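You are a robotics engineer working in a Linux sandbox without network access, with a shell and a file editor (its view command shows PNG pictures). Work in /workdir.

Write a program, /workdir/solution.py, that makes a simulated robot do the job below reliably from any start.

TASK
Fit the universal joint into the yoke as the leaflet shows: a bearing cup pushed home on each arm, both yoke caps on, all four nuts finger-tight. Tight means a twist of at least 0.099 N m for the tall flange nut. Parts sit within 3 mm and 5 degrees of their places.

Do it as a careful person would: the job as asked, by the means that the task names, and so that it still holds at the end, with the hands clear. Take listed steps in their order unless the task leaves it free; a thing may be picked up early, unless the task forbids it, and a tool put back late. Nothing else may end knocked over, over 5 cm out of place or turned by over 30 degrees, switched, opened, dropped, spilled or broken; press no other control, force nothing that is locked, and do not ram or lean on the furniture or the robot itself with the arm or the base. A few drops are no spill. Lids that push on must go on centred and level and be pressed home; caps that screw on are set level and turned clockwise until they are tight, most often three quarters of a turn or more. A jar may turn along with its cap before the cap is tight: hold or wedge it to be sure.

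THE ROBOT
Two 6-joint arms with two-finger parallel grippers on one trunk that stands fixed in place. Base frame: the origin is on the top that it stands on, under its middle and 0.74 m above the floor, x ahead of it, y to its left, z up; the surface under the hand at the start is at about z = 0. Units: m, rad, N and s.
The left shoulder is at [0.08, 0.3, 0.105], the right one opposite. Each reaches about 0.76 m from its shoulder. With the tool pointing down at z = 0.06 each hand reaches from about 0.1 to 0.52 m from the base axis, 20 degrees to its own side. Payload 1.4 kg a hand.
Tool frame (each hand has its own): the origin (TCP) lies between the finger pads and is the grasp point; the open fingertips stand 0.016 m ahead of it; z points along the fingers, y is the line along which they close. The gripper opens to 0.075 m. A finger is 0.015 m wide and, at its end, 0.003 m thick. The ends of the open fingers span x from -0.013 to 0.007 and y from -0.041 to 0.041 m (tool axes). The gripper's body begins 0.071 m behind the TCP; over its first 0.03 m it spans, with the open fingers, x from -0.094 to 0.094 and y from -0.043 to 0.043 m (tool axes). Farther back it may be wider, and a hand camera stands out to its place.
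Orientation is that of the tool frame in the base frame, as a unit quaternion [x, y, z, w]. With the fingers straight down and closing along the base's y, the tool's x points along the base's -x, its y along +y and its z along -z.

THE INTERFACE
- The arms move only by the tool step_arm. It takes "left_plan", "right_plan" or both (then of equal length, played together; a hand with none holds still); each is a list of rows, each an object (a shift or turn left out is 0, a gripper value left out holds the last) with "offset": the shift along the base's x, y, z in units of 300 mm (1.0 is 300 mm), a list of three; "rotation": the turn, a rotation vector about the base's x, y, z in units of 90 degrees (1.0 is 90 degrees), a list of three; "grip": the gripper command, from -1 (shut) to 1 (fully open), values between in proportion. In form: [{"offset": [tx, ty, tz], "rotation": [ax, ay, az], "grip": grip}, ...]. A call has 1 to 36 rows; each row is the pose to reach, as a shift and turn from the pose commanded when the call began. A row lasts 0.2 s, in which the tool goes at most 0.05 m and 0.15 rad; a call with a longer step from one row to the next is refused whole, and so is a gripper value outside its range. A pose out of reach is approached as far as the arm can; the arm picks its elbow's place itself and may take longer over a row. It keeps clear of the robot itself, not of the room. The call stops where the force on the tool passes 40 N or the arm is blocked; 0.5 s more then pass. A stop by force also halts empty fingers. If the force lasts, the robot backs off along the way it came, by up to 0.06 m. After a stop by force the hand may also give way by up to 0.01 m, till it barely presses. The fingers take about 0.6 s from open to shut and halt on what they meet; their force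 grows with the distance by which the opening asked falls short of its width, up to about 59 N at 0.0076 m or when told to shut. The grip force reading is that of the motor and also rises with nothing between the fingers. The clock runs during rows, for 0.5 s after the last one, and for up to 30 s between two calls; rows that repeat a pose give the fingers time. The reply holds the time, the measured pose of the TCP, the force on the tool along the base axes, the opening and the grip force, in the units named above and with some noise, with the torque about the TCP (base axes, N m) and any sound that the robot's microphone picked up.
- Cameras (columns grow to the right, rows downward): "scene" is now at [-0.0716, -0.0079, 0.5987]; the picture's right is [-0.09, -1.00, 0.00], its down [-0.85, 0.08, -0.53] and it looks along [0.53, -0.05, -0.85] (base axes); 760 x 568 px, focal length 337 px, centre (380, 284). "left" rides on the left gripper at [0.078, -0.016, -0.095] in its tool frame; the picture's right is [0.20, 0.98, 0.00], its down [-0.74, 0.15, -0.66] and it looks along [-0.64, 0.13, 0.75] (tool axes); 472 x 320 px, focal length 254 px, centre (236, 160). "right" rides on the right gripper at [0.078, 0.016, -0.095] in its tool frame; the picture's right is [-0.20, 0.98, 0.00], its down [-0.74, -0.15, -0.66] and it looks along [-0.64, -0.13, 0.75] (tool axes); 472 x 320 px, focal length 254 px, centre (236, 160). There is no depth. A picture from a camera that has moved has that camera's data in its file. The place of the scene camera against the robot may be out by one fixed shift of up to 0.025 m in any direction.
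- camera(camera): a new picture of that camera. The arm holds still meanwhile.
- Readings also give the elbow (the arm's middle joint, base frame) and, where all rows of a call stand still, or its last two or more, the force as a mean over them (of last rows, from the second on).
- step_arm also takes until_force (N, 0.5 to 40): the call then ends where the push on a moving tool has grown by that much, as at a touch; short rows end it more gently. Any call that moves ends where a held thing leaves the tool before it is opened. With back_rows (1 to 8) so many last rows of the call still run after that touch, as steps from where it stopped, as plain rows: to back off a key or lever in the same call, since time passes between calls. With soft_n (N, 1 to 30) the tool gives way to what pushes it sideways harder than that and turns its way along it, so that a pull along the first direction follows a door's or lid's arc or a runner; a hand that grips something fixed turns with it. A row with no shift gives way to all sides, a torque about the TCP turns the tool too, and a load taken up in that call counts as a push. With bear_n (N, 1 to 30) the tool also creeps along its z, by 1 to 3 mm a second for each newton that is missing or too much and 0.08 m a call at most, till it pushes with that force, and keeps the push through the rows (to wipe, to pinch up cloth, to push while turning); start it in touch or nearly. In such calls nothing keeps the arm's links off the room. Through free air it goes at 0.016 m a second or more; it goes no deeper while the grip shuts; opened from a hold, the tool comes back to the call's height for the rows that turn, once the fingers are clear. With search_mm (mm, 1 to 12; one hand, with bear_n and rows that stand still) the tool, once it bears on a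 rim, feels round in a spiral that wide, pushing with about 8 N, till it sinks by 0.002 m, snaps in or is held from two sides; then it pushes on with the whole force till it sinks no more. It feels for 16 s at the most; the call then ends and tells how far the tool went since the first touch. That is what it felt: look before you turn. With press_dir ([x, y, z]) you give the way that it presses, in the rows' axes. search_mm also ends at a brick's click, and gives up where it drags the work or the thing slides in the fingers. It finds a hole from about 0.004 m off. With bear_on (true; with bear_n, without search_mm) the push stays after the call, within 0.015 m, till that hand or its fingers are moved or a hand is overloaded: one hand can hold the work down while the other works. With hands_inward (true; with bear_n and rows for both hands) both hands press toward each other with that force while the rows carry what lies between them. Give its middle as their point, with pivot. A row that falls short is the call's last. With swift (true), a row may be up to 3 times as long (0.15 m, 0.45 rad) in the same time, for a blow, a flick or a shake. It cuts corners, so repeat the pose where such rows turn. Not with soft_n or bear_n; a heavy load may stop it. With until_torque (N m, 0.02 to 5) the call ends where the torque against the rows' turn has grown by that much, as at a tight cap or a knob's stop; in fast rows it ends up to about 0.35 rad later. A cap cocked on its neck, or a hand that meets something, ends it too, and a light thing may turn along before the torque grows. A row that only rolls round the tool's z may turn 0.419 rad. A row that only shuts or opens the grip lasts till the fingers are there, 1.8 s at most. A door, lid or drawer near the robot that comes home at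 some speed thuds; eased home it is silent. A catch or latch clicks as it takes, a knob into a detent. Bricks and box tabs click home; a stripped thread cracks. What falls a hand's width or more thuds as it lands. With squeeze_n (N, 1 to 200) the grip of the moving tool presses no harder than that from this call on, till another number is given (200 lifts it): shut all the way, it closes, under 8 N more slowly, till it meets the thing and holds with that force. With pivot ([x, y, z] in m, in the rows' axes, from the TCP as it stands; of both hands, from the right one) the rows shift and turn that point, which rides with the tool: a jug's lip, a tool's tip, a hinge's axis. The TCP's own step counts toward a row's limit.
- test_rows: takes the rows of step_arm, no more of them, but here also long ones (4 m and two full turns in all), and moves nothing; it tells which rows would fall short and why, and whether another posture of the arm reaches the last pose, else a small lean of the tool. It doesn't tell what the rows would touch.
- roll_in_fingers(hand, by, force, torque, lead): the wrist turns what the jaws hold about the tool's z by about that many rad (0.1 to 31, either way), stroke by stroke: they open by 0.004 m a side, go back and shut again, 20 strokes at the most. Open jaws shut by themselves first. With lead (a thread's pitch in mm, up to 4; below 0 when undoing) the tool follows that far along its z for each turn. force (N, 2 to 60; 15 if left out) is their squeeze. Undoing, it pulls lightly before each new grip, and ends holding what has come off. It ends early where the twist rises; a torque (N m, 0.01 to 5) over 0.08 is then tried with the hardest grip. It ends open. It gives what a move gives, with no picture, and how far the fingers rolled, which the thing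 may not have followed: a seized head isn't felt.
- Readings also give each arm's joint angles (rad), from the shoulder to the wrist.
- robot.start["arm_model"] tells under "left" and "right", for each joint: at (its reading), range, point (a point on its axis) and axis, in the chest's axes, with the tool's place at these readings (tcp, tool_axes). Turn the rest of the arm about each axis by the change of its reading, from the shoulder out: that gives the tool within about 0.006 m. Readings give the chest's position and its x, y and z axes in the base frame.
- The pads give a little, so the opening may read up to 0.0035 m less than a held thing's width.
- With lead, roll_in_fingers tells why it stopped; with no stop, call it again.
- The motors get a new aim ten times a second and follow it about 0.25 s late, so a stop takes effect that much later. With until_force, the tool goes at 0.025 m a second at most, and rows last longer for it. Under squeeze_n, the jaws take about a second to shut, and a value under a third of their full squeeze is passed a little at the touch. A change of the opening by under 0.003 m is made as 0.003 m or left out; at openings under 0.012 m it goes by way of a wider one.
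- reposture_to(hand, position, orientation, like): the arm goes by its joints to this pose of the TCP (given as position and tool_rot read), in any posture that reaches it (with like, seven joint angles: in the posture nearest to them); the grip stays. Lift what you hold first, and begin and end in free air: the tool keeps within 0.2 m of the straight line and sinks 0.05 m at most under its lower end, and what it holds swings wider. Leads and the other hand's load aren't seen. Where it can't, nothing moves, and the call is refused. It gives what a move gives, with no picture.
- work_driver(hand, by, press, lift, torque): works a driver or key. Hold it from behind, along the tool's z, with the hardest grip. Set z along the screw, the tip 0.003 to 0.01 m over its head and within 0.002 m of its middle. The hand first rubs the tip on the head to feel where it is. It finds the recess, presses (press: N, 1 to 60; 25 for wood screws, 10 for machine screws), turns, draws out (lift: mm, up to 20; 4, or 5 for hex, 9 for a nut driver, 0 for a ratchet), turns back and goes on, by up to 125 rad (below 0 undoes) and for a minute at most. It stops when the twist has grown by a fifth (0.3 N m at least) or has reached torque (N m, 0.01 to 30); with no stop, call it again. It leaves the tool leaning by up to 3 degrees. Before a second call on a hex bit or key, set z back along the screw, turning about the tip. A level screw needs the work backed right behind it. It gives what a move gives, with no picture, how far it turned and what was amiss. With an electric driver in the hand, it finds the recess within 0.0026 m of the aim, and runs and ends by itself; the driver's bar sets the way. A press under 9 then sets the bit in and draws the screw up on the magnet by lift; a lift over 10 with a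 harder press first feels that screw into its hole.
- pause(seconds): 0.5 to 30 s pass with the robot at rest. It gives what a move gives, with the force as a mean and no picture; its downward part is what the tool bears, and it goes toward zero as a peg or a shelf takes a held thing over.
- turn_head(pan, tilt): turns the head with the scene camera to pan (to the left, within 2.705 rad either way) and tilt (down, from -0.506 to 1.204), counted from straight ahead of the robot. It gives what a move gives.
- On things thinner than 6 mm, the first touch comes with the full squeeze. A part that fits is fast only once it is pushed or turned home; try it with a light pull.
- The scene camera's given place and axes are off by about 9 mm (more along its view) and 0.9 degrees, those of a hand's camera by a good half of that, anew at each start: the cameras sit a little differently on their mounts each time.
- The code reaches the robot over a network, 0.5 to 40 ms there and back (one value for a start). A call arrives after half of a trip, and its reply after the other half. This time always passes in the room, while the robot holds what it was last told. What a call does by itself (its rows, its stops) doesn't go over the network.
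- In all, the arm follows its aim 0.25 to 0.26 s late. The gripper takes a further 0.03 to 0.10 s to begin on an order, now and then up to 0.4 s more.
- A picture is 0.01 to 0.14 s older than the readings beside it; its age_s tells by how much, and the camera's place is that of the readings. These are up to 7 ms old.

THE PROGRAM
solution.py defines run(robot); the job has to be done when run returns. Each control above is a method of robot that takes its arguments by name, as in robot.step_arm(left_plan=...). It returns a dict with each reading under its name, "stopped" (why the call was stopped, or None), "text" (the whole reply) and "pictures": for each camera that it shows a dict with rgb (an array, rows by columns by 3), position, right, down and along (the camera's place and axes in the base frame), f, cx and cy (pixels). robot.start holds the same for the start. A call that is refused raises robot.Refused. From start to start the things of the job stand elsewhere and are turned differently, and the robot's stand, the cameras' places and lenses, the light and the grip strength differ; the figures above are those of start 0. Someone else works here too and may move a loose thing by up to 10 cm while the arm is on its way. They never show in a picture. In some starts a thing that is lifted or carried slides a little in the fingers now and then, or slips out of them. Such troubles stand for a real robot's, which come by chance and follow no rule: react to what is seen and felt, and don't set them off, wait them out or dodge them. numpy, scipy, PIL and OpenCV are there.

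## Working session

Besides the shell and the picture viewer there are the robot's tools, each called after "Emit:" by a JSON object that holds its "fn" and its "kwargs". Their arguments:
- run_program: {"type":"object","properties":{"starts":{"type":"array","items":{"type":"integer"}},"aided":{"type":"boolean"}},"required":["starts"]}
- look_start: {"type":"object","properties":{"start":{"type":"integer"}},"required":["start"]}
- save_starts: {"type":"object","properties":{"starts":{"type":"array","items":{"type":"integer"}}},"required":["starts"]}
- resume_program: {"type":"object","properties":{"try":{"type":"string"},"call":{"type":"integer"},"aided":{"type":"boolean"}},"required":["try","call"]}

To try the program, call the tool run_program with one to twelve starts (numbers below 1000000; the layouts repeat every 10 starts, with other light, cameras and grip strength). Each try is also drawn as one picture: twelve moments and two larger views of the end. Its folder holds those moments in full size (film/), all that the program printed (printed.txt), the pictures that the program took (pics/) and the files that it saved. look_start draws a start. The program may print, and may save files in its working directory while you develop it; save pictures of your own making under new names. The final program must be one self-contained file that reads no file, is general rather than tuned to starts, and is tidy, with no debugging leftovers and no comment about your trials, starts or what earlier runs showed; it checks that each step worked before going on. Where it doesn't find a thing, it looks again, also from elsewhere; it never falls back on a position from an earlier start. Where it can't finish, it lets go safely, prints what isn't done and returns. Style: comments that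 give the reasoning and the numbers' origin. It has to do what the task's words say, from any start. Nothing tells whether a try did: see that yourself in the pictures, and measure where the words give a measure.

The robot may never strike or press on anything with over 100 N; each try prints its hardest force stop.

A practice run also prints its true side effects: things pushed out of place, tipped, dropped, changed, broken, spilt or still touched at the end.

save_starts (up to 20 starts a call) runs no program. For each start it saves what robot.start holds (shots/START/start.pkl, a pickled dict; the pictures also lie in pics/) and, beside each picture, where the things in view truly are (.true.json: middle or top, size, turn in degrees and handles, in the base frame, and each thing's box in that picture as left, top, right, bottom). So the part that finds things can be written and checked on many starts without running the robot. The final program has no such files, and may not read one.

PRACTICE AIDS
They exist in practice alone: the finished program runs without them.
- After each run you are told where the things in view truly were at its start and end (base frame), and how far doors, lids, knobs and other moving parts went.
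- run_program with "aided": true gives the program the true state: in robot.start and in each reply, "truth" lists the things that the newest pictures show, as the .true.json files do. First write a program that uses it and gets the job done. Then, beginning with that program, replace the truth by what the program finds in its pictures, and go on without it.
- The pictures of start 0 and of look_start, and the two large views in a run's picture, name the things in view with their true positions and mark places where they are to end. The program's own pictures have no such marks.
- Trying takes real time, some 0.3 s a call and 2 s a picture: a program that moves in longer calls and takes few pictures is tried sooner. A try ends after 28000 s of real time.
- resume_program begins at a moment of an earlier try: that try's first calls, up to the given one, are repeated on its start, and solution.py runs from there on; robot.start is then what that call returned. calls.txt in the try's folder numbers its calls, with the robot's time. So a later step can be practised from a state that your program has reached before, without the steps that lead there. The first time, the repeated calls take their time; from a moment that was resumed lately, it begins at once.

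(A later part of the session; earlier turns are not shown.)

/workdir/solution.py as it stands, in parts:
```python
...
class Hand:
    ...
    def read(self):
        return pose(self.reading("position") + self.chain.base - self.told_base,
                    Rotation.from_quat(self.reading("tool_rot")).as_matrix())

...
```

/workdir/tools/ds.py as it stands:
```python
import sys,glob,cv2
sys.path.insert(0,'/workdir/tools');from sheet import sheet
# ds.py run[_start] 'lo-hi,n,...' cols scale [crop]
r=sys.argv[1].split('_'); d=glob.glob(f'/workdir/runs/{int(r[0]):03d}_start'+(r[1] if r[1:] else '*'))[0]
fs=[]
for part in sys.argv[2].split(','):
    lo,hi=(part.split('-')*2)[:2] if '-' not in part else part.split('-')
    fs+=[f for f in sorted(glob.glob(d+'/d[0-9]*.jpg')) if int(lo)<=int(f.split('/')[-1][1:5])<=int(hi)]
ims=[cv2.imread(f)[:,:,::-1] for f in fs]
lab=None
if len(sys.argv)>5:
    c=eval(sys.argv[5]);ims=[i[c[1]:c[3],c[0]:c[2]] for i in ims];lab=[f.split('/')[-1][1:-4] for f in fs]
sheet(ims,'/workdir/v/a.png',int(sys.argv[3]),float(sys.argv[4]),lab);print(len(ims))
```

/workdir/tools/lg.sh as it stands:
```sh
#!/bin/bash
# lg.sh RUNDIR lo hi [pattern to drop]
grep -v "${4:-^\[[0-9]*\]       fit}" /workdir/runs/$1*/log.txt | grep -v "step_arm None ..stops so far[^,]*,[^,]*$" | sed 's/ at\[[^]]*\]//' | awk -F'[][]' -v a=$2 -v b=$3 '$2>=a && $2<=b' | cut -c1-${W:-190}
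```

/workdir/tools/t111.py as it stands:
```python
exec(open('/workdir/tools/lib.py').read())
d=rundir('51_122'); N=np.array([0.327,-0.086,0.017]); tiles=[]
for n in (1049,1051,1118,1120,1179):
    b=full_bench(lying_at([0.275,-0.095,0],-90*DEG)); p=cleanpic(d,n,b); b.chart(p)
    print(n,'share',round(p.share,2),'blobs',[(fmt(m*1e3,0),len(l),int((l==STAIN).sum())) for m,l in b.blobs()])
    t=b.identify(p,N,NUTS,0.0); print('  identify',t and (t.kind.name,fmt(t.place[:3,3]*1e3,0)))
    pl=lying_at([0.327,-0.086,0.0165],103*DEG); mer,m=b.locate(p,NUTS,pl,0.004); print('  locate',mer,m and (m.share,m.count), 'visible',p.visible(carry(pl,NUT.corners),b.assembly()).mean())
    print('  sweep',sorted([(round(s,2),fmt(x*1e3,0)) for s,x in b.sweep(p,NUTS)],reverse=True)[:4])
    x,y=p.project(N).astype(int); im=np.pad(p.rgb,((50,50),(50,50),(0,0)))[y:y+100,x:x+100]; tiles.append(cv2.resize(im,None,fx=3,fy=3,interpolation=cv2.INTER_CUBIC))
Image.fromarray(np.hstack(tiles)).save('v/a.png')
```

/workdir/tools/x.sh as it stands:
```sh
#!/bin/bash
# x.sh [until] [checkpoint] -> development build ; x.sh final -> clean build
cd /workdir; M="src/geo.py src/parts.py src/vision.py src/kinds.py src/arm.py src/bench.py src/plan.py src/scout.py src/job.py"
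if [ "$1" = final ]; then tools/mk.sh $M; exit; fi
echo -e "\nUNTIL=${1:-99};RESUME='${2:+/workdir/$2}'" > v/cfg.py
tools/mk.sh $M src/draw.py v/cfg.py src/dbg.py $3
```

```bash
cd /workdir && W=230 tools/lg.sh 050_start110 100 160 | grep -v "> visit\|> park" | head -90; python3 tools/ds.py 50_110 '115-130' 3 0.5
```

```text
[100] > confirm  cup[256.8 -364.4 13.5 -0.0 -0.0 -119.8]  t=189.3 real=295
[100]    identify  [256.8 -364.4 13.5] -> cup[264.1 -370.0 13.3 -0.0 -0.0 -118.4]  (2.2s) 
[100]       locate merit 1.43
[100]    relocate -> [264.1 -370.0 12.2 0.6 0.4 -118.7] (0.1s) 
[100] > pick t=189.3 real=301
[100]    find cup [256.8 -364.4 13.5] -> cup[264.1 -370.0 13.5 -0.0 -0.0 -118.7]  (0.0s) 
[100]    pick cup[264.1 -370.0 13.5 -0.0 -0.0 -118.7]  -> Choice(3.9 right w=0.027 short=None grasp[-8.0 0.0 12.6 180.0 0.0 0.0])
[101]    travel ->  (0.1s) right miss[-1.5 -0.1 0.3 0.2 0.4 -0.3] q=[-9 -9 128 62 -0 -70] w=40.8 g=0.1 F=[-2.9, 1.8, -0.6] M=[-0.07, -0.04, -0.04]
[102] > confirm  cup[264.1 -370.0 13.5 -0.0 -0.0 -118.7]  t=193.0 real=305
[102]    identify  [264.1 -370.0 13.5] -> cup[263.8 -370.0 13.3 -0.0 -0.0 -118.7]  (2.1s) 
[102]       locate merit 1.44
[102]    relocate -> [263.8 -370.0 12.2 0.7 0.4 -119.2] (0.1s) 
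[103]    glide ->  (0.0s) miss[0.1 -0.2 0.2 -0.3 0.2 0.2] w=40.8 g=0.1 F=[0.2, 0.5, 1.1] M=[-0.08, 0.05, -0.05]
[104]       locate merit 1.44
[104]    relocate -> [264.5 -369.5 11.3 0.7 0.4 -118.8] (0.2s) 
[105]    glide ->  (0.0s) miss[-0.5 0.1 -1.1 -0.0 -0.1 -0.0] w=40.8 g=0.0 F=[3.0, -0.3, 1.1] M=[-0.02, 0.0, -0.03]
[106]       locate merit 1.42
[106]    relocate -> [264.7 -369.8 11.7 0.8 0.5 -119.1] (0.2s) 
[107]    glide ->  (0.0s) miss[1.0 -0.5 -0.3 0.1 -0.2 0.1] w=40.8 g=0.0 F=[-1.6, 0.3, 0.4] M=[-0.06, 0.01, 0.01]
[108]       locate merit 1.38
[108]    relocate -> [264.8 -369.5 11.6 0.7 0.4 -119.4] (0.2s) 
[109]    open_to 0 ->  (0.0s) w=25.8 g=27.9 F=[-0.1, -0.2, 0.2] M=[0.01, 0.01, 0.0]
[110]    open_to 0 ->  (0.0s) w=25.5 g=46.0 F=[1.9, -0.8, -0.2] M=[0.0, -0.02, 0.03]
[111]     step_arm stopped in row 7 (right hand): the held thing left the tool; the commanded pose is now the measured one ['stopped in row 7 (right hand): the held thing left the tool; the commanded pose is now the measured one']
[111]    glide -> stopped in row 7 (right hand): the held thing left the tool; the commanded pose is now the measured one (0.0s) miss[-0.6 -0.1 -0.1 0.0 0.0 -0.0] w=5.1 g=0.1 F=[-0.9, 0.2, -1.4] M=[0.03, -0.02, 0.04]
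[111] > put t=204.2 real=323
[112] PRINT Working on the cup of the first saddle: the cup has slipped out of the fingers.
[112] > pick t=204.2 real=325
[112] > inspect [423.8 -312.0 8.0] cup 0.0000 t=204.2 real=325
[113]    open_to 0.0750 ->  (0.0s) w=75.0 g=0.1 F=[-0.7, -0.7, -0.2] M=[0.0, -0.03, -0.01]
[114]    travel ->  (0.1s) right miss[-0.1 0.9 0.4 0.4 -0.0 0.2] q=[-2 16 98 58 12 57] w=75.0 g=0.1 F=[-4.6, -0.5, -1.0] M=[0.04, 0.0, 0.01]
[115]    identify  [423.6 -312.2 8.0] cup 0.0000 -> cup[413.8 -323.9 21.3 0.0 0.0 52.6]  (2.4s) 
[115] < inspect 
[115]    find cup [264.8 -369.9 0.0] -> cup[413.8 -323.9 21.3 0.0 0.0 52.6]  (2.7s) 
[115]    pick cup[413.8 -323.9 21.3 0.0 0.0 52.6]  -> Choice(4.4 right w=0.027 short=None grasp[-15.6 0.0 9.2 0.0 150.0 0.0])
[116]    open_to 0.0410 ->  (0.0s) w=40.8 g=0.1 F=[-1.3, 0.4, -1.0] M=[-0.03, 0.02, -0.01]
[117]    travel ->  (0.1s) right miss[0.1 -1.2 -1.5 -0.2 0.2 -0.5] q=[-15 8 110 49 -27 -64] w=40.8 g=0.1 F=[1.1, -0.4, 0.5] M=[-0.02, 0.01, -0.06]
[118] > confirm  cup[413.8 -323.9 21.3 0.0 0.0 52.6]  t=222.9 real=348
[118]    identify  [413.8 -323.9 21.3] -> cup[414.4 -325.5 21.3 0.0 0.0 54.3]  (2.5s) 
[118]       locate merit 1.21
[118]    relocate -> [414.4 -325.5 18.1 0.0 -0.1 54.2] (0.1s) 
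[119]    glide ->  (0.0s) miss[-1.4 0.4 1.9 0.1 -0.0 -0.2] w=40.8 g=0.0 F=[0.2, -0.3, 1.3] M=[0.01, 0.04, -0.04]
[120]       locate merit 1.35
[120]    relocate -> [414.7 -324.7 17.7 -0.0 0.0 54.2] (0.2s) 
[121]    glide ->  (0.0s) miss[0.3 0.4 -0.9 0.0 -0.2 0.3] w=40.8 g=0.1 F=[-2.7, 1.0, 0.7] M=[0.02, -0.03, -0.01]
[122]       locate merit 1.45
[122]    relocate -> [414.5 -323.3 17.6 -0.0 0.1 54.4] (0.2s) 
[123]    glide ->  (0.0s) miss[0.8 -0.2 -0.6 0.0 -0.3 0.2] w=40.8 g=0.0 F=[-2.8, 0.5, 0.2] M=[0.06, -0.02, -0.02]
[124]       locate merit 1.43
[124]    relocate -> [415.0 -322.6 17.8 -0.0 0.1 54.6] (0.2s) 
[125]    glide ->  (0.0s) miss[0.3 0.4 -0.4 0.3 0.0 0.3] w=40.8 g=0.0 F=[-2.7, -0.6, -0.5] M=[0.0, -0.03, 0.01]
[126]       locate merit 1.46
[126]    relocate -> [415.2 -322.6 17.8 -0.0 0.1 54.7] (0.2s) 
[127]    open_to 0 ->  (0.0s) w=27.3 g=28.1 F=[0.4, -0.3, 0.7] M=[0.02, -0.1, -0.02]
[128]    open_to 0.0410 ->  (0.0s) w=41.1 g=0.0 F=[-0.4, -0.3, -2.3] M=[0.0, 0.0, 0.02]
[129]    glide ->  (0.0s) miss[-0.5 0.6 -2.3 -0.1 0.2 -0.0] w=41.1 g=0.0 F=[-0.5, 0.9, -1.4] M=[-0.01, 0.01, -0.08]
[129] PRINT Working on the cup of the first saddle: the fingers did not close on the cup as they should.
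[129] > pick t=235.1 real=368
[129] > inspect [295.9 -461.7 8.0] cup 0.0000 t=235.1 real=368
[130]    open_to 0.0750 ->  (0.0s) w=75.0 g=0.0 F=[2.1, -1.0, -0.8] M=[-0.02, -0.03, 0.0]
[131]    travel ->  (0.1s) right miss[1.4 0.1 1.7 0.4 -0.3 0.5] q=[-29 10 107 63 -0 -49] w=75.0 g=0.1 F=[-2.8, 2.8, -1.4] M=[0.04, -0.09, -0.01]
[132]    identify  [295.9 -461.7 8.0] cup 0.0000 ->  (2.2s) 
[132]    identify  [249.6 -392.7 12.5] -> cup[250.0 -389.4 8.5 -7.9 89.8 7.9]  (2.1s) 
[132] < inspect 
[132]    find cup [415.2 -322.6 0.0] -> cup[250.0 -389.4 8.5 -7.9 89.8 7.9]  (6.7s) 
[132]    pick cup[250.0 -389.4 8.5 -7.9 89.8 7.9]  -> Choice(5.0 right w=0.027 short=None grasp[-15.5 -2.0 -7.5 -14.0 49.7 -6.5])
[133]    open_to 0.0410 ->  (0.0s) w=41.1 g=0.1 F=[0.5, 0.2, 0.2] M=[0.01, 0.05, 0.03]
[134]    travel ->  (0.1s) right miss[-1.6 -0.8 -0.8 -0.1 0.6 -0.4] q=[-52 -25 142 52 -38 -72] w=41.1 g=0.1 F=[0.8, -2.1, 0.5] M=[0.03, 0.06, -0.04]
[135] > confirm  cup[250.0 -389.4 8.5 -7.9 89.8 7.9]  t=254.0 real=408
[135]    identify  [250.0 -389.4 8.5] -> cup[253.2 -388.2 8.5 -7.8 89.8 7.8]  (2.3s) 
[135]       locate merit 1.25
[135]    relocate -> [253.2 -388.2 7.0 -8.1 89.8 7.6] (0.1s) 
[136]    glide ->  (0.0s) miss[0.6 -0.8 1.0 -0.3 -0.4 0.5] w=41.1 g=0.1 F=[-0.1, -3.1, 0.1] M=[-0.01, 0.04, 0.02]
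[137]       locate merit 1.33
[137]    relocate -> [253.4 -387.2 7.2 -5.2 90.0 4.2] (0.2s) 
[138]    glide ->  (0.0s) miss[1.2 1.8 0.4 0.6 -0.3 0.1] w=41.1 g=0.1 F=[0.0, -3.1, 0.7] M=[0.02, 0.0, 0.06]
[139]       locate merit 1.35
[139]    relocate -> [253.4 -387.3 7.5 -8.5 90.1 7.1] (0.2s) 
[140]    glide ->  (0.0s) miss[0.8 -0.5 -0.5 -0.2 -0.2 -0.5] w=41.1 g=0.1 F=[1.4, -1.2, -1.0] M=[0.01, -0.03, -0.02]
[141]       locate merit 1.27
[141]    relocate -> [253.4 -387.9 7.4 -11.6 89.9 10.1] (0.2s) 
[142]    open_to 0 ->  (0.0s) w=26.1 g=26.0 F=[0.5, 2.8, 0.6] M=[-0.04, 0.03, 0.01]
[143]    open_to 0 ->  (0.0s) w=25.8 g=46.7 F=[0.1, -0.4, -0.4] M=[0.0, -0.01, 0.02]
[144]    glide ->  (0.0s) miss[-0.2 -0.2 -0.6 0.1 0.2 -0.2] w=25.8 g=46.6 F=[-0.7, 0.2, -2.4] M=[-0.02, 0.0, 0.02]
[144] > put t=265.8 real=431
[145]    watch ->  (0.0s) UNTIED held[0.5 -0.1 -0.6 0.1 0.0 -0.1] off seat[-173.0 187.2 -24.4] 
[145]    put -> Choice(4.5 right w=None short=0.009000000000000001  place[0.0 0.0 0.0 -165.0 -0.0 -0.0]) (0.0s) 
[145] > insert Choice(4.5 right w=None short=0.009000000000000001  place[0.0 0.0 0.0 -165.0 -0.0 -0.0]) t=265.8 real=432
[146]    travel ->  (0.1s) right miss[2.2 0.6 -0.2 0.5 -1.0 0.5] q=[3 32 101 85 -35 35] w=25.8 g=46.0 F=[-3.8, 0.0, 0.0] M=[0.03, -0.05, -0.01]
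[146] > line_up Choice(4.5 right w=None short=0.009000000000000001  place[0.0 0.0 0.0 -165.0 -0.0 -0.0]) [0.0 0.0 0.7] [3.6 -0.1 15.9 14.1 -49.8 6.4] t=272.0 real=440
6
```

View /workdir/v/a.png

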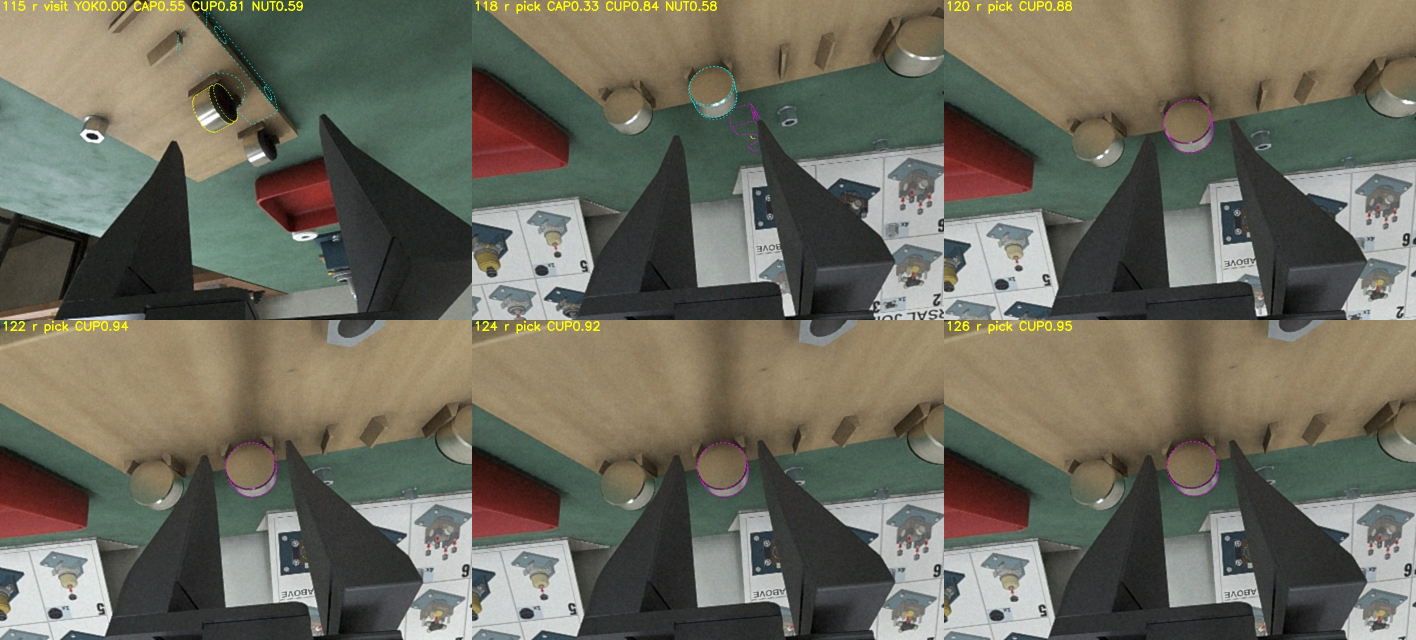

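```bash
cd /workdir && tools/x.sh && python3 -c "import ast;ast.parse(open('solution.py').read())" && python3 tools/t111.py | grep -v locate | head -8
```

```text
1049 share 0.96 blobs [('[324 -123 8]', 10, 10), ('[529 -45 8]', 7, 7)]
  identify None
  sweep [(0.35, '[558 -50 11]'), (0.31, '[473 -146 11]'), (0.22, '[564 -33 11]'), (0.21, '[483 -52 11]')]
1051 share 0.81 blobs [('[531 -69 8]', 5, 5)]
  identify None
  sweep [(0.35, '[519 -194 11]'), (0.33, '[535 -180 11]'), (0.3, '[324 -86 10]'), (0.24, '[569 -225 11]')]
1118 share 0.8 blobs [('[261 -51 8]', 7, 7), ('[319 -100 8]', 192, 29)]
  identify ('nut', '[328 -85 16]')
```

Emit:
{"fn": "run_program", "kwargs": {"starts": [122,124,125,126,127,128,129,130,131,132,133,142]}}

```text
start 122: the program ran to its end; ended at 1809 s after 1036 calls; force stops 0; side effects: none; picture: runs/052_start122/film.png
truly, at the start (base frame, m): new joint spider middle [0.154, 0.006, 0.012], turned -22.0 degrees; bearing cup middle [0.225, -0.27, 0.022], turned -94.0 degrees; bearing cup middle [0.221, -0.326, 0.022], turned -94.0 degrees; bearing cup middle [0.217, -0.382, 0.022], turned -94.0 degrees; yoke cap middle [0.359, 0.048, 0.01], turned 4.0 degrees; yoke cap middle [0.148, 0.163, 0.01], turned -8.0 degrees; tall flange nut middle [0.327, -0.086, 0.017], turned 103.0 degrees; tall flange nut middle [0.28, -0.38, 0.007], turned 33.0 degrees; tall flange nut middle [0.363, -0.105, 0.007], turned -75.0 degrees; tall flange nut middle [0.259, -0.197, 0.007], turned -156.0 degrees; joint parts board middle [0.187, -0.352, 0.008], turned -94.0 degrees; universal joint leaflet middle [0.571, -0.068, 0.133], turned -98.0 degrees; scrap tray middle [0.275, -0.56, 0.015], turned -90.0 degrees; brown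 float middle [0.325, -0.69, 0.01], turned -90.0 degrees; new float middle [0.235, -0.69, 0.01], turned -90.0 degrees
truly, at the end (base frame, m): new joint spider middle [0.275, -0.094, 0.066], turned 0.0 degrees; bearing cup middle [0.243, -0.094, 0.066], turned -90.0 degrees; bearing cup middle [0.308, -0.094, 0.066], turned 90.0 degrees; bearing cup middle [0.275, -0.062, 0.066], turned -180.0 degrees; bearing cup middle [0.275, -0.128, 0.066], turned 0.0 degrees; yoke cap middle [0.275, -0.063, 0.076], turned 0.0 degrees; yoke cap middle [0.275, -0.128, 0.076], turned 180.0 degrees; tall flange nut middle [0.298, -0.062, 0.092], turned 102.0 degrees; tall flange nut middle [0.298, -0.128, 0.092], turned 44.0 degrees; tall flange nut middle [0.252, -0.062, 0.092], turned -16.0 degrees; tall flange nut middle [0.252, -0.128, 0.092], turned -137.0 degrees; scrap tray middle [0.275, -0.56, 0.015], turned -90.0 degrees; joint parts board middle [0.187, -0.352, 0.008], turned -94.0 degrees; brown float middle [0.325, -0.69, 0.01], turned -90.0 degrees; new float middle [0.235, -0.69, 0.01], turned -90.0 degrees; universal joint leaflet middle [0.571, -0.068, 0.133], turned -98.0 degrees
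Working on the cup of the second saddle: stopped in row 15 (right hand): the held thing left the tool; the commanded pose is now the measured one.
Working on the cup of the second saddle: the cup has slipped out of the fingers.
Working on the first nut: the nut is no longer where it was.
The joint is fitted and the nuts are tight.

start 124: the program ran to its end; ended at 2558 s after 1347 calls; force stops 0; side effects: none; picture: runs/052_start124/film.png
truly, at the start (base frame, m): new joint spider middle [0.175, 0.176, 0.012], turned -137.0 degrees; bearing cup middle [0.263, -0.201, 0.022], turned -90.0 degrees; bearing cup middle [0.263, -0.257, 0.022], turned -90.0 degrees; bearing cup middle [0.263, -0.313, 0.022], turned -90.0 degrees; bearing cup middle [0.262, -0.369, 0.022], turned -90.0 degrees; yoke cap middle [0.222, 0.08, 0.01], turned 173.0 degrees; yoke cap middle [0.413, 0.262, 0.01], turned -24.0 degrees; tall flange nut middle [0.142, -0.447, 0.007], turned -141.0 degrees; tall flange nut middle [0.365, -0.203, 0.007], turned 70.0 degrees; tall flange nut middle [0.389, -0.002, 0.007], turned 126.0 degrees; tall flange nut middle [0.161, -0.052, 0.007], turned 172.0 degrees; joint parts board middle [0.231, -0.285, 0.008], turned -90.0 degrees; universal joint leaflet middle [0.535, -0.06, 0.133], turned -90.0 degrees; scrap tray middle [0.275, -0.51, 0.015], turned -90.0 degrees; brown float middle [0.325, -0.64, 0.01], turned -90.0 degrees; new float middle [0.235, -0.64, 0.01], turned -90.0 degrees
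truly, at the end (base frame, m): new joint spider middle [0.275, -0.045, 0.066], turned -180.0 degrees; bearing cup middle [0.243, -0.045, 0.066], turned -90.0 degrees; bearing cup middle [0.308, -0.045, 0.066], turned 90.0 degrees; yoke cap middle [0.275, -0.078, 0.076], turned 180.0 degrees; yoke cap middle [0.275, -0.013, 0.076], turned 0.0 degrees; tall flange nut middle [0.252, -0.078, 0.092], turned -17.0 degrees; tall flange nut middle [0.252, -0.012, 0.092], turned 27.0 degrees; tall flange nut middle [0.298, -0.012, 0.092], turned 163.0 degrees; tall flange nut middle [0.298, -0.078, 0.092], turned 88.0 degrees; joint parts board middle [0.231, -0.284, 0.008], turned -90.0 degrees; scrap tray middle [0.275, -0.51, 0.015], turned -90.0 degrees; brown float middle [0.325, -0.64, 0.01], turned -90.0 degrees; universal joint leaflet middle [0.535, -0.06, 0.133], turned -90.0 degrees; new float middle [0.235, -0.64, 0.01], turned -90.0 degrees
Working on the cup of the second saddle: the cup has slipped out of the fingers.
Working on the first nut: stopped in row 8 (left hand): the held thing left the tool; the commanded pose is now the measured one.
Working on the first nut: the nut has slipped out of the fingers.
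Working on the third nut: the nut is no longer where it was.
Working on the fourth nut: the nut is no longer where it was.
Working on the fourth nut: stopped in row 15 (left hand): the held thing left the tool; the commanded pose is now the measured one.
Working on the fourth nut: the nut has slipped out of the fingers.
Working on the fourth nut: there is no way to take the nut.
Working on the fourth nut: there is no way to take the nut.
Working on the fourth nut: there is no way to take the nut.
The joint is fitted and the nuts are tight.

start 125: the program ran to its end; ended at 2114 s after 1168 calls; force stops 1, the hardest at 44 N; side effects: none; picture: runs/052_start125/film.png
truly, at the start (base frame, m): new joint spider middle [0.314, 0.206, 0.012], turned -77.0 degrees; bearing cup middle [0.296, -0.2, 0.022], turned -83.0 degrees; bearing cup middle [0.302, -0.255, 0.022], turned -83.0 degrees; bearing cup middle [0.309, -0.311, 0.022], turned -83.0 degrees; bearing cup middle [0.315, -0.367, 0.022], turned -83.0 degrees; yoke cap middle [0.165, 0.318, 0.01], turned 175.0 degrees; yoke cap middle [0.436, -0.045, 0.01], turned -133.0 degrees; tall flange nut middle [0.262, -0.219, 0.015], turned -145.0 degrees; tall flange nut middle [0.16, -0.241, 0.007], turned 174.0 degrees; tall flange nut middle [0.175, -0.097, 0.007], turned 58.0 degrees; tall flange nut middle [0.372, -0.138, 0.007], turned 176.0 degrees; joint parts board middle [0.274, -0.287, 0.008], turned -83.0 degrees; scrap tray middle [0.275, -0.51, 0.015], turned -90.0 degrees; universal joint leaflet middle [0.614, 0.04, 0.133], turned -94.0 degrees; brown float middle [0.325, -0.64, 0.01], turned -90.0 degrees; new float middle [0.235, -0.64, 0.01], turned -90.0 degrees
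truly, at the end (base frame, m): new joint spider middle [0.276, -0.045, 0.066], turned -180.0 degrees; bearing cup middle [0.275, -0.013, 0.066], turned -180.0 degrees; bearing cup middle [0.243, -0.045, 0.066], turned 90.0 degrees; bearing cup middle [0.275, -0.079, 0.066], turned 0.0 degrees; bearing cup middle [0.308, -0.045, 0.066], turned 90.0 degrees; yoke cap middle [0.275, -0.012, 0.076], turned 0.0 degrees; yoke cap middle [0.275, -0.078, 0.076], turned -180.0 degrees; tall flange nut middle [0.252, -0.078, 0.092], turned -154.0 degrees; tall flange nut middle [0.298, -0.012, 0.092], turned -21.0 degrees; tall flange nut middle [0.298, -0.078, 0.092], turned -19.0 degrees; tall flange nut middle [0.252, -0.012, 0.092], turned -135.0 degrees; joint parts board middle [0.274, -0.286, 0.008], turned -83.0 degrees; scrap tray middle [0.275, -0.51, 0.015], turned -90.0 degrees; brown float middle [0.325, -0.64, 0.01], turned -90.0 degrees; new float middle [0.235, -0.64, 0.01], turned -90.0 degrees; universal joint leaflet middle [0.615, 0.04, 0.133], turned -94.0 degrees
Working on the cup of the first saddle: the cup of the first saddle is not in its place.
Working on the cup of the first free arm: the cup did not come down as it should.
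The joint is fitted and the nuts are tight.

start 126: the program ran to its end; ended at 1690 s after 947 calls; force stops 0; side effects: none; picture: runs/052_start126/film.png
truly, at the start (base frame, m): new joint spider middle [0.347, -0.018, 0.012], turned 107.0 degrees; bearing cup middle [0.297, -0.362, 0.022], turned -88.0 degrees; bearing cup middle [0.299, -0.418, 0.022], turned -88.0 degrees; bearing cup middle [0.3, -0.474, 0.022], turned -88.0 degrees; bearing cup middle [0.302, -0.53, 0.022], turned -88.0 degrees; yoke cap middle [0.107, -0.103, 0.01], turned -131.0 degrees; yoke cap middle [0.072, 0.119, 0.01], turned -108.0 degrees; tall flange nut middle [-0.037, -0.474, 0.007], turned -43.0 degrees; tall flange nut middle [0.315, -0.289, 0.007], turned -118.0 degrees; tall flange nut middle [0.355, -0.232, 0.007], turned -160.0 degrees; tall flange nut middle [0.263, -0.353, 0.015], turned 134.0 degrees; scrap tray middle [0.225, -0.66, 0.015], turned -90.0 degrees; joint parts board middle [0.267, -0.447, 0.008], turned -88.0 degrees; new float middle [0.185, -0.79, 0.01], turned -90.0 degrees; brown float middle [0.275, -0.79, 0.01], turned -90.0 degrees
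truly, at the end (base frame, m): new joint spider middle [0.225, -0.193, 0.066], turned 90.0 degrees; bearing cup middle [0.192, -0.193, 0.066], turned -90.0 degrees; bearing cup middle [0.258, -0.194, 0.066], turned 90.0 degrees; bearing cup middle [0.225, -0.226, 0.066], turned 0.0 degrees; bearing cup middle [0.225, -0.161, 0.066], turned -180.0 degrees; yoke cap middle [0.225, -0.161, 0.076], turned 180.0 degrees; yoke cap middle [0.225, -0.228, 0.076], turned -180.0 degrees; tall flange nut middle [0.202, -0.228, 0.092], turned 42.0 degrees; tall flange nut middle [0.248, -0.162, 0.092], turned -139.0 degrees; tall flange nut middle [0.248, -0.228, 0.092], turned -137.0 degrees; tall flange nut middle [0.202, -0.162, 0.092], turned 162.0 degrees; scrap tray middle [0.225, -0.66, 0.015], turned -90.0 degrees; joint parts board middle [0.267, -0.447, 0.008], turned -88.0 degrees; new float middle [0.185, -0.79, 0.01], turned -90.0 degrees; brown float middle [0.275, -0.79, 0.01], turned -90.0 degrees; universal joint leaflet middle [0.563, -0.139, 0.133], turned -90.0 degrees
Working on the cup of the second free arm: out of reach.
Working on the first cap: the cap is no longer where it was.
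The joint is fitted and the nuts are tight.

start 127: the program ran to its end; ended at 1568 s after 949 calls; force stops 0; side effects: none; picture: runs/052_start127/film.png
truly, at the start (base frame, m): new joint spider middle [0.194, 0.236, 0.012], turned -70.0 degrees; bearing cup middle [0.224, -0.232, 0.022], turned -95.0 degrees; bearing cup middle [0.219, -0.288, 0.022], turned -95.0 degrees; bearing cup middle [0.215, -0.344, 0.022], turned -95.0 degrees; yoke cap middle [0.34, 0.368, 0.01], turned 77.0 degrees; yoke cap middle [0.427, 0.235, 0.01], turned -127.0 degrees; tall flange nut middle [0.303, -0.163, 0.007], turned -79.0 degrees; tall flange nut middle [0.096, 0.001, 0.007], turned -111.0 degrees; tall flange nut middle [0.281, -0.237, 0.007], turned 125.0 degrees; tall flange nut middle [0.158, -0.233, 0.015], turned 87.0 degrees; universal joint leaflet middle [0.58, -0.128, 0.133], turned -99.0 degrees; joint parts board middle [0.185, -0.314, 0.008], turned -95.0 degrees; scrap tray middle [0.275, -0.51, 0.015], turned -90.0 degrees; brown float middle [0.325, -0.64, 0.01], turned -90.0 degrees; new float middle [0.235, -0.64, 0.01], turned -90.0 degrees
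truly, at the end (base frame, m): new joint spider middle [0.276, -0.046, 0.066], turned 180.0 degrees; bearing cup middle [0.243, -0.046, 0.066], turned -90.0 degrees; bearing cup middle [0.275, -0.013, 0.066], turned -180.0 degrees; bearing cup middle [0.275, -0.079, 0.066], turned 0.0 degrees; bearing cup middle [0.308, -0.046, 0.066], turned 90.0 degrees; yoke cap middle [0.275, -0.012, 0.076], turned 0.0 degrees; yoke cap middle [0.275, -0.078, 0.076], turned 180.0 degrees; tall flange nut middle [0.252, -0.012, 0.092], turned -77.0 degrees; tall flange nut middle [0.298, -0.012, 0.092], turned 161.0 degrees; tall flange nut middle [0.298, -0.078, 0.092], turned 105.0 degrees; tall flange nut middle [0.252, -0.078, 0.092], turned -138.0 degrees; scrap tray middle [0.275, -0.51, 0.015], turned -90.0 degrees; universal joint leaflet middle [0.58, -0.128, 0.133], turned -99.0 degrees; joint parts board middle [0.185, -0.315, 0.008], turned -95.0 degrees; brown float middle [0.325, -0.64, 0.01], turned -90.0 degrees; new float middle [0.235, -0.64, 0.01], turned -90.0 degrees
The joint is fitted and the nuts are tight.

start 128: the program ran to its end; ended at 1679 s after 1004 calls; force stops 0; side effects: none; picture: runs/052_start128/film.png
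truly, at the start (base frame, m): new joint spider middle [0.407, -0.025, 0.012], turned 99.0 degrees; bearing cup middle [0.316, -0.234, 0.022], turned -90.0 degrees; bearing cup middle [0.315, -0.29, 0.022], turned -90.0 degrees; bearing cup middle [0.315, -0.346, 0.022], turned -90.0 degrees; bearing cup middle [0.314, -0.402, 0.022], turned -90.0 degrees; yoke cap middle [0.418, 0.123, 0.01], turned -116.0 degrees; yoke cap middle [0.398, 0.244, 0.01], turned 141.0 degrees; tall flange nut middle [0.129, -0.229, 0.007], turned 18.0 degrees; tall flange nut middle [0.114, -0.043, 0.007], turned 134.0 degrees; tall flange nut middle [0.411, -0.178, 0.007], turned 34.0 degrees; tall flange nut middle [0.183, -0.073, 0.007], turned -54.0 degrees; joint parts board middle [0.283, -0.319, 0.008], turned -90.0 degrees; scrap tray middle [0.275, -0.51, 0.015], turned -90.0 degrees; universal joint leaflet middle [0.618, -0.109, 0.133], turned -97.0 degrees; brown float middle [0.325, -0.64, 0.01], turned -90.0 degrees; new float middle [0.235, -0.64, 0.01], turned -90.0 degrees
truly, at the end (base frame, m): new joint spider middle [0.275, -0.045, 0.066], turned 90.0 degrees; bearing cup middle [0.308, -0.045, 0.066], turned 90.0 degrees; bearing cup middle [0.243, -0.045, 0.066], turned -90.0 degrees; bearing cup middle [0.275, -0.078, 0.066], turned 0.0 degrees; bearing cup middle [0.275, -0.013, 0.066], turned -180.0 degrees; yoke cap middle [0.275, -0.078, 0.076], turned -180.0 degrees; yoke cap middle [0.275, -0.012, 0.076], turned -179.0 degrees; tall flange nut middle [0.252, -0.078, 0.092], turned 161.0 degrees; tall flange nut middle [0.252, -0.012, 0.092], turned 26.0 degrees; tall flange nut middle [0.298, -0.012, 0.092], turned 102.0 degrees; tall flange nut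 middle [0.298, -0.078, 0.092], turned -136.0 degrees; joint parts board middle [0.283, -0.318, 0.008], turned -90.0 degrees; scrap tray middle [0.275, -0.51, 0.015], turned -90.0 degrees; brown float middle [0.325, -0.64, 0.01], turned -90.0 degrees; universal joint leaflet middle [0.618, -0.109, 0.133], turned -97.0 degrees; new float middle [0.235, -0.64, 0.01], turned -90.0 degrees
Working on the cup of the second free arm: stopped in row 8 (right hand): the held thing left the tool; the commanded pose is now the measured one.
Working on the cup of the second free arm: the cup has slipped out of the fingers.
The joint is fitted and the nuts are tight.

start 129: the program ran to its end; ended at 1812 s after 1051 calls; force stops 0; side effects: none; picture: runs/052_start129/film.png
truly, at the start (base frame, m): new joint spider middle [0.357, -0.038, 0.012], turned 80.0 degrees; bearing cup middle [0.305, -0.289, 0.022], turned -86.0 degrees; bearing cup middle [0.309, -0.345, 0.022], turned -86.0 degrees; bearing cup middle [0.314, -0.401, 0.022], turned -86.0 degrees; yoke cap middle [0.409, 0.051, 0.01], turned 40.0 degrees; yoke cap middle [0.182, 0.176, 0.01], turned 135.0 degrees; tall flange nut middle [0.199, -0.201, 0.007], turned -51.0 degrees; tall flange nut middle [0.155, -0.44, 0.007], turned 170.0 degrees; tall flange nut middle [0.132, -0.164, 0.007], turned 67.0 degrees; tall flange nut middle [0.352, -0.221, 0.007], turned -88.0 degrees; joint parts board middle [0.28, -0.376, 0.008], turned -86.0 degrees; universal joint leaflet middle [0.589, -0.161, 0.133], turned -83.0 degrees; scrap tray middle [0.275, -0.61, 0.015], turned -90.0 degrees
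truly, at the end (base frame, m): new joint spider middle [0.275, -0.145, 0.066], turned 90.0 degrees; bearing cup middle [0.275, -0.178, 0.066], turned 0.0 degrees; bearing cup middle [0.275, -0.113, 0.066], turned -180.0 degrees; bearing cup middle [0.243, -0.146, 0.066], turned -90.0 degrees; bearing cup middle [0.308, -0.145, 0.066], turned 90.0 degrees; yoke cap middle [0.275, -0.178, 0.076], turned 0.0 degrees; yoke cap middle [0.275, -0.112, 0.076], turned 0.0 degrees; tall flange nut middle [0.298, -0.178, 0.092], turned -30.0 degrees; tall flange nut middle [0.298, -0.112, 0.092], turned -94.0 degrees; tall flange nut middle [0.252, -0.178, 0.092], turned 41.0 degrees; tall flange nut middle [0.252, -0.112, 0.092], turned -77.0 degrees; joint parts board middle [0.28, -0.376, 0.008], turned -86.0 degrees; scrap tray middle [0.275, -0.61, 0.015], turned -90.0 degrees; universal joint leaflet middle [0.589, -0.161, 0.133], turned -83.0 degrees; brown float middle [0.325, -0.74, 0.01], turned -90.0 degrees; new float middle [0.235, -0.74, 0.01], turned -90.0 degrees
Working on the cup of the first free arm: the cup is no longer where it was.
Working on the first cap: there is no way to take the cap.
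The joint is fitted and the nuts are tight.

start 130: the program ran to its end; ended at 1649 s after 973 calls; force stops 0; side effects: none; picture: runs/052_start130/film.png
truly, at the start (base frame, m): new joint spider middle [0.285, 0.007, 0.012], turned 167.0 degrees; bearing cup middle [0.314, -0.264, 0.022], turned -36.0 degrees; bearing cup middle [0.36, -0.296, 0.022], turned -36.0 degrees; bearing cup middle [0.405, -0.329, 0.022], turned -36.0 degrees; bearing cup middle [0.45, -0.362, 0.022], turned -36.0 degrees; yoke cap middle [0.217, 0.09, 0.01], turned -96.0 degrees; yoke cap middle [0.175, 0.16, 0.01], turned 166.0 degrees; tall flange nut middle [0.385, -0.044, 0.007], turned 90.0 degrees; tall flange nut middle [0.409, -0.232, 0.007], turned 94.0 degrees; tall flange nut middle [0.159, -0.143, 0.007], turned 134.0 degrees; tall flange nut middle [0.328, -0.377, 0.015], turned 149.0 degrees; joint parts board middle [0.364, -0.339, 0.008], turned -36.0 degrees; scrap tray middle [0.555, -0.449, 0.015], turned -45.0 degrees; universal joint leaflet middle [0.463, 0.071, 0.133], turned -46.0 degrees; new float middle [0.619, -0.569, 0.01], turned -45.0 degrees; brown float middle [0.682, -0.506, 0.01], turned -45.0 degrees
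truly, at the end (base frame, m): new joint spider middle [0.227, -0.12, 0.066], turned 135.0 degrees; bearing cup middle [0.25, -0.143, 0.066], turned 45.0 degrees; bearing cup middle [0.25, -0.097, 0.066], turned 135.0 degrees; bearing cup middle [0.204, -0.143, 0.066], turned -45.0 degrees; bearing cup middle [0.204, -0.097, 0.066], turned -135.0 degrees; yoke cap middle [0.25, -0.144, 0.076], turned -135.0 degrees; yoke cap middle [0.203, -0.097, 0.076], turned 45.0 degrees; tall flange nut middle [0.187, -0.113, 0.092], turned 88.0 degrees; tall flange nut middle [0.219, -0.081, 0.092], turned 147.0 degrees; tall flange nut middle [0.266, -0.127, 0.092], turned 78.0 degrees; tall flange nut middle [0.233, -0.16, 0.092], turned 86.0 degrees; joint parts board middle [0.362, -0.338, 0.008], turned -36.0 degrees; scrap tray middle [0.555, -0.449, 0.015], turned -45.0 degrees; new float middle [0.619, -0.569, 0.01], turned -45.0 degrees; brown float middle [0.682, -0.506, 0.01], turned -45.0 degrees; universal joint leaflet middle [0.463, 0.071, 0.133], turned -46.0 degrees
Working on the cup of the first saddle: the fingers did not close on the cup as they should.
Working on the first nut: stopped in row 2 (right hand): the held thing left the tool; the commanded pose is now the measured one.
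Working on the first nut: the nut has slipped out of the fingers.
The joint is fitted and the nuts are tight.

start 131: the program ran to its end; ended at 2631 s after 1276 calls; force stops 0; side effects: none; picture: runs/052_start131/film.png
truly, at the start (base frame, m): new joint spider middle [0.214, 0.04, 0.012], turned 157.0 degrees; bearing cup middle [0.359, -0.176, 0.022], turned -50.0 degrees; bearing cup middle [0.395, -0.219, 0.022], turned -50.0 degrees; bearing cup middle [0.431, -0.262, 0.022], turned -50.0 degrees; bearing cup middle [0.467, -0.305, 0.022], turned -50.0 degrees; yoke cap middle [0.116, 0.001, 0.01], turned -12.0 degrees; yoke cap middle [0.106, -0.17, 0.01], turned -39.0 degrees; tall flange nut middle [0.183, -0.212, 0.007], turned 79.0 degrees; tall flange nut middle [0.305, -0.409, 0.007], turned -99.0 degrees; tall flange nut middle [0.592, -0.27, 0.007], turned -17.0 degrees; joint parts board middle [0.388, -0.261, 0.008], turned -50.0 degrees; scrap tray middle [0.555, -0.449, 0.015], turned -45.0 degrees; universal joint leaflet middle [0.493, 0.064, 0.133], turned -58.0 degrees; new float middle [0.619, -0.569, 0.01], turned -45.0 degrees; brown float middle [0.682, -0.506, 0.01], turned -45.0 degrees
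truly, at the end (base frame, m): new joint spider middle [0.227, -0.12, 0.066], turned 135.0 degrees; bearing cup middle [0.204, -0.097, 0.066], turned -135.0 degrees; bearing cup middle [0.251, -0.144, 0.066], turned 45.0 degrees; bearing cup middle [0.204, -0.143, 0.066], turned -45.0 degrees; bearing cup middle [0.25, -0.097, 0.066], turned 135.0 degrees; yoke cap middle [0.203, -0.096, 0.076], turned -135.0 degrees; yoke cap middle [0.25, -0.143, 0.076], turned 45.0 degrees; tall flange nut middle [0.266, -0.127, 0.092], turned 87.0 degrees; tall flange nut middle [0.187, -0.113, 0.092], turned -33.0 degrees; tall flange nut middle [0.233, -0.16, 0.092], turned -34.0 degrees; tall flange nut middle [0.219, -0.081, 0.092], turned 78.0 degrees; scrap tray middle [0.555, -0.449, 0.015], turned -45.0 degrees; joint parts board middle [0.388, -0.261, 0.008], turned -50.0 degrees; universal joint leaflet middle [0.493, 0.064, 0.133], turned -58.0 degrees; new float middle [0.619, -0.569, 0.01], turned -45.0 degrees; brown float middle [0.682, -0.506, 0.01], turned -45.0 degrees
Working on the first cap: the cap does not lie as it seemed to.
Working on the fourth nut: there is no way to take the nut.
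Looking for a nut: there is no clear way.
Looking for a nut: there is no clear way.
Looking for a nut: there is no clear way.
Looking for a nut: there is no clear way.
Working on the fourth nut: there is no way to take the nut.
Working on the fourth nut: the hand met something.
Working on the fourth nut: the nut is no longer where it was.
Working on the fourth nut: the nut is no longer where it was.
Working on the fourth nut: the nut is no longer where it was.
Working on the fourth nut: the nut is no longer where it was.
The joint is fitted and the nuts are tight.

start 132: the program ran to its end; ended at 1903 s after 1121 calls; force stops 0; side effects: none; picture: runs/052_start132/film.png
truly, at the start (base frame, m): new joint spider middle [0.154, 0.006, 0.012], turned -22.0 degrees; bearing cup middle [0.225, -0.27, 0.022], turned -94.0 degrees; bearing cup middle [0.221, -0.326, 0.022], turned -94.0 degrees; yoke cap middle [0.359, 0.048, 0.01], turned 4.0 degrees; yoke cap middle [0.148, 0.163, 0.01], turned -8.0 degrees; tall flange nut middle [0.28, -0.38, 0.007], turned 33.0 degrees; tall flange nut middle [0.363, -0.105, 0.007], turned -75.0 degrees; tall flange nut middle [0.259, -0.197, 0.007], turned -156.0 degrees; joint parts board middle [0.187, -0.352, 0.008], turned -94.0 degrees; universal joint leaflet middle [0.571, -0.068, 0.133], turned -98.0 degrees; scrap tray middle [0.275, -0.56, 0.015], turned -90.0 degrees; brown float middle [0.325, -0.69, 0.01], turned -90.0 degrees; new float middle [0.235, -0.69, 0.01], turned -90.0 degrees
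truly, at the end (base frame, m): new joint spider middle [0.276, -0.095, 0.066], turned 0.0 degrees; bearing cup middle [0.308, -0.095, 0.066], turned 90.0 degrees; bearing cup middle [0.275, -0.063, 0.066], turned -180.0 degrees; bearing cup middle [0.243, -0.096, 0.066], turned -90.0 degrees; bearing cup middle [0.275, -0.129, 0.066], turned 0.0 degrees; yoke cap middle [0.275, -0.127, 0.076], turned 0.0 degrees; yoke cap middle [0.275, -0.062, 0.076], turned 179.0 degrees; tall flange nut middle [0.298, -0.062, 0.092], turned -147.0 degrees; tall flange nut middle [0.252, -0.062, 0.092], turned 43.0 degrees; tall flange nut middle [0.298, -0.128, 0.092], turned -17.0 degrees; tall flange nut middle [0.252, -0.128, 0.092], turned -138.0 degrees; scrap tray middle [0.275, -0.56, 0.015], turned -90.0 degrees; joint parts board middle [0.187, -0.351, 0.008], turned -94.0 degrees; brown float middle [0.325, -0.69, 0.01], turned -90.0 degrees; new float middle [0.235, -0.69, 0.01], turned -90.0 degrees; universal joint leaflet middle [0.571, -0.068, 0.133], turned -98.0 degrees
Working on the second cap: the cap is no longer where it was.
The joint is fitted and the nuts are tight.

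start 133: the program ran to its end; ended at 1668 s after 978 calls; force stops 0; side effects: none; picture: runs/052_start133/film.png
truly, at the start (base frame, m): new joint spider middle [0.191, -0.35, 0.012], turned 131.0 degrees; bearing cup middle [0.369, -0.311, 0.022], turned -46.0 degrees; bearing cup middle [0.408, -0.351, 0.022], turned -46.0 degrees; bearing cup middle [0.447, -0.391, 0.022], turned -46.0 degrees; bearing cup middle [0.486, -0.431, 0.022], turned -46.0 degrees; yoke cap middle [0.312, -0.079, 0.01], turned -154.0 degrees; yoke cap middle [0.034, 0.156, 0.01], turned -102.0 degrees; tall flange nut middle [0.216, -0.048, 0.007], turned -128.0 degrees; tall flange nut middle [0.397, -0.172, 0.007], turned 83.0 degrees; tall flange nut middle [0.546, -0.309, 0.007], turned -164.0 degrees; joint parts board middle [0.405, -0.394, 0.008], turned -46.0 degrees; scrap tray middle [0.555, -0.52, 0.015], turned -45.0 degrees; universal joint leaflet middle [0.484, 0.036, 0.133], turned -39.0 degrees; brown float middle [0.682, -0.576, 0.01], turned -45.0 degrees; new float middle [0.619, -0.64, 0.01], turned -45.0 degrees
truly, at the end (base frame, m): new joint spider middle [0.227, -0.191, 0.066], turned -135.0 degrees; bearing cup middle [0.203, -0.168, 0.066], turned -134.0 degrees; bearing cup middle [0.25, -0.168, 0.066], turned 135.0 degrees; bearing cup middle [0.204, -0.214, 0.066], turned -45.0 degrees; yoke cap middle [0.25, -0.215, 0.076], turned -135.0 degrees; yoke cap middle [0.203, -0.167, 0.076], turned 46.0 degrees; tall flange nut middle [0.187, -0.184, 0.092], turned 29.0 degrees; tall flange nut middle [0.266, -0.198, 0.092], turned 133.0 degrees; tall flange nut middle [0.219, -0.151, 0.092], turned 87.0 degrees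; tall flange nut middle [0.233, -0.231, 0.092], turned -160.0 degrees; joint parts board middle [0.406, -0.394, 0.008], turned -45.0 degrees; scrap tray middle [0.555, -0.52, 0.015], turned -45.0 degrees; new float middle [0.619, -0.64, 0.01], turned -45.0 degrees; brown float middle [0.682, -0.576, 0.01], turned -45.0 degrees; universal joint leaflet middle [0.484, 0.036, 0.133], turned -39.0 degrees
Looking for a spider: there is no clear way.
Looking for a spider: there is no clear way.
Looking for a spider: there is no clear way.
Looking for a spider: there is no clear way.
The joint is fitted and the nuts are tight.

start 142: the program ran to its end; ended at 1672 s after 968 calls; force stops 0; side effects: none; picture: runs/052_start142/film.png
truly, at the start (base frame, m): new joint spider middle [0.154, 0.006, 0.012], turned -22.0 degrees; bearing cup middle [0.225, -0.27, 0.022], turned -94.0 degrees; bearing cup middle [0.221, -0.326, 0.022], turned -94.0 degrees; bearing cup middle [0.217, -0.382, 0.022], turned -94.0 degrees; yoke cap middle [0.359, 0.048, 0.01], turned 4.0 degrees; yoke cap middle [0.148, 0.163, 0.01], turned -8.0 degrees; tall flange nut middle [0.327, -0.086, 0.017], turned 103.0 degrees; tall flange nut middle [0.28, -0.38, 0.007], turned 33.0 degrees; tall flange nut middle [0.363, -0.105, 0.007], turned -75.0 degrees; tall flange nut middle [0.259, -0.197, 0.007], turned -156.0 degrees; joint parts board middle [0.187, -0.352, 0.008], turned -94.0 degrees; universal joint leaflet middle [0.571, -0.068, 0.133], turned -98.0 degrees; scrap tray middle [0.275, -0.56, 0.015], turned -90.0 degrees; brown float middle [0.325, -0.69, 0.01], turned -90.0 degrees; new float middle [0.235, -0.69, 0.01], turned -90.0 degrees
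truly, at the end (base frame, m): new joint spider middle [0.275, -0.096, 0.066], turned 0.0 degrees; bearing cup middle [0.275, -0.129, 0.066], turned 0.0 degrees; bearing cup middle [0.308, -0.096, 0.066], turned 90.0 degrees; bearing cup middle [0.275, -0.063, 0.066], turned 180.0 degrees; bearing cup middle [0.243, -0.096, 0.066], turned -90.0 degrees; yoke cap middle [0.275, -0.128, 0.076], turned 0.0 degrees; yoke cap middle [0.275, -0.062, 0.076], turned 180.0 degrees; tall flange nut middle [0.298, -0.128, 0.092], turned 104.0 degrees; tall flange nut middle [0.298, -0.062, 0.092], turned 102.0 degrees; tall flange nut middle [0.252, -0.062, 0.092], turned -137.0 degrees; tall flange nut middle [0.252, -0.128, 0.092], turned -138.0 degrees; scrap tray middle [0.275, -0.56, 0.015], turned -90.0 degrees; joint parts board middle [0.187, -0.352, 0.008], turned -94.0 degrees; brown float middle [0.325, -0.69, 0.01], turned -90.0 degrees; new float middle [0.235, -0.69, 0.01], turned -90.0 degrees; universal joint leaflet middle [0.571, -0.068, 0.133], turned -98.0 degrees
The joint is fitted and the nuts are tight.
```

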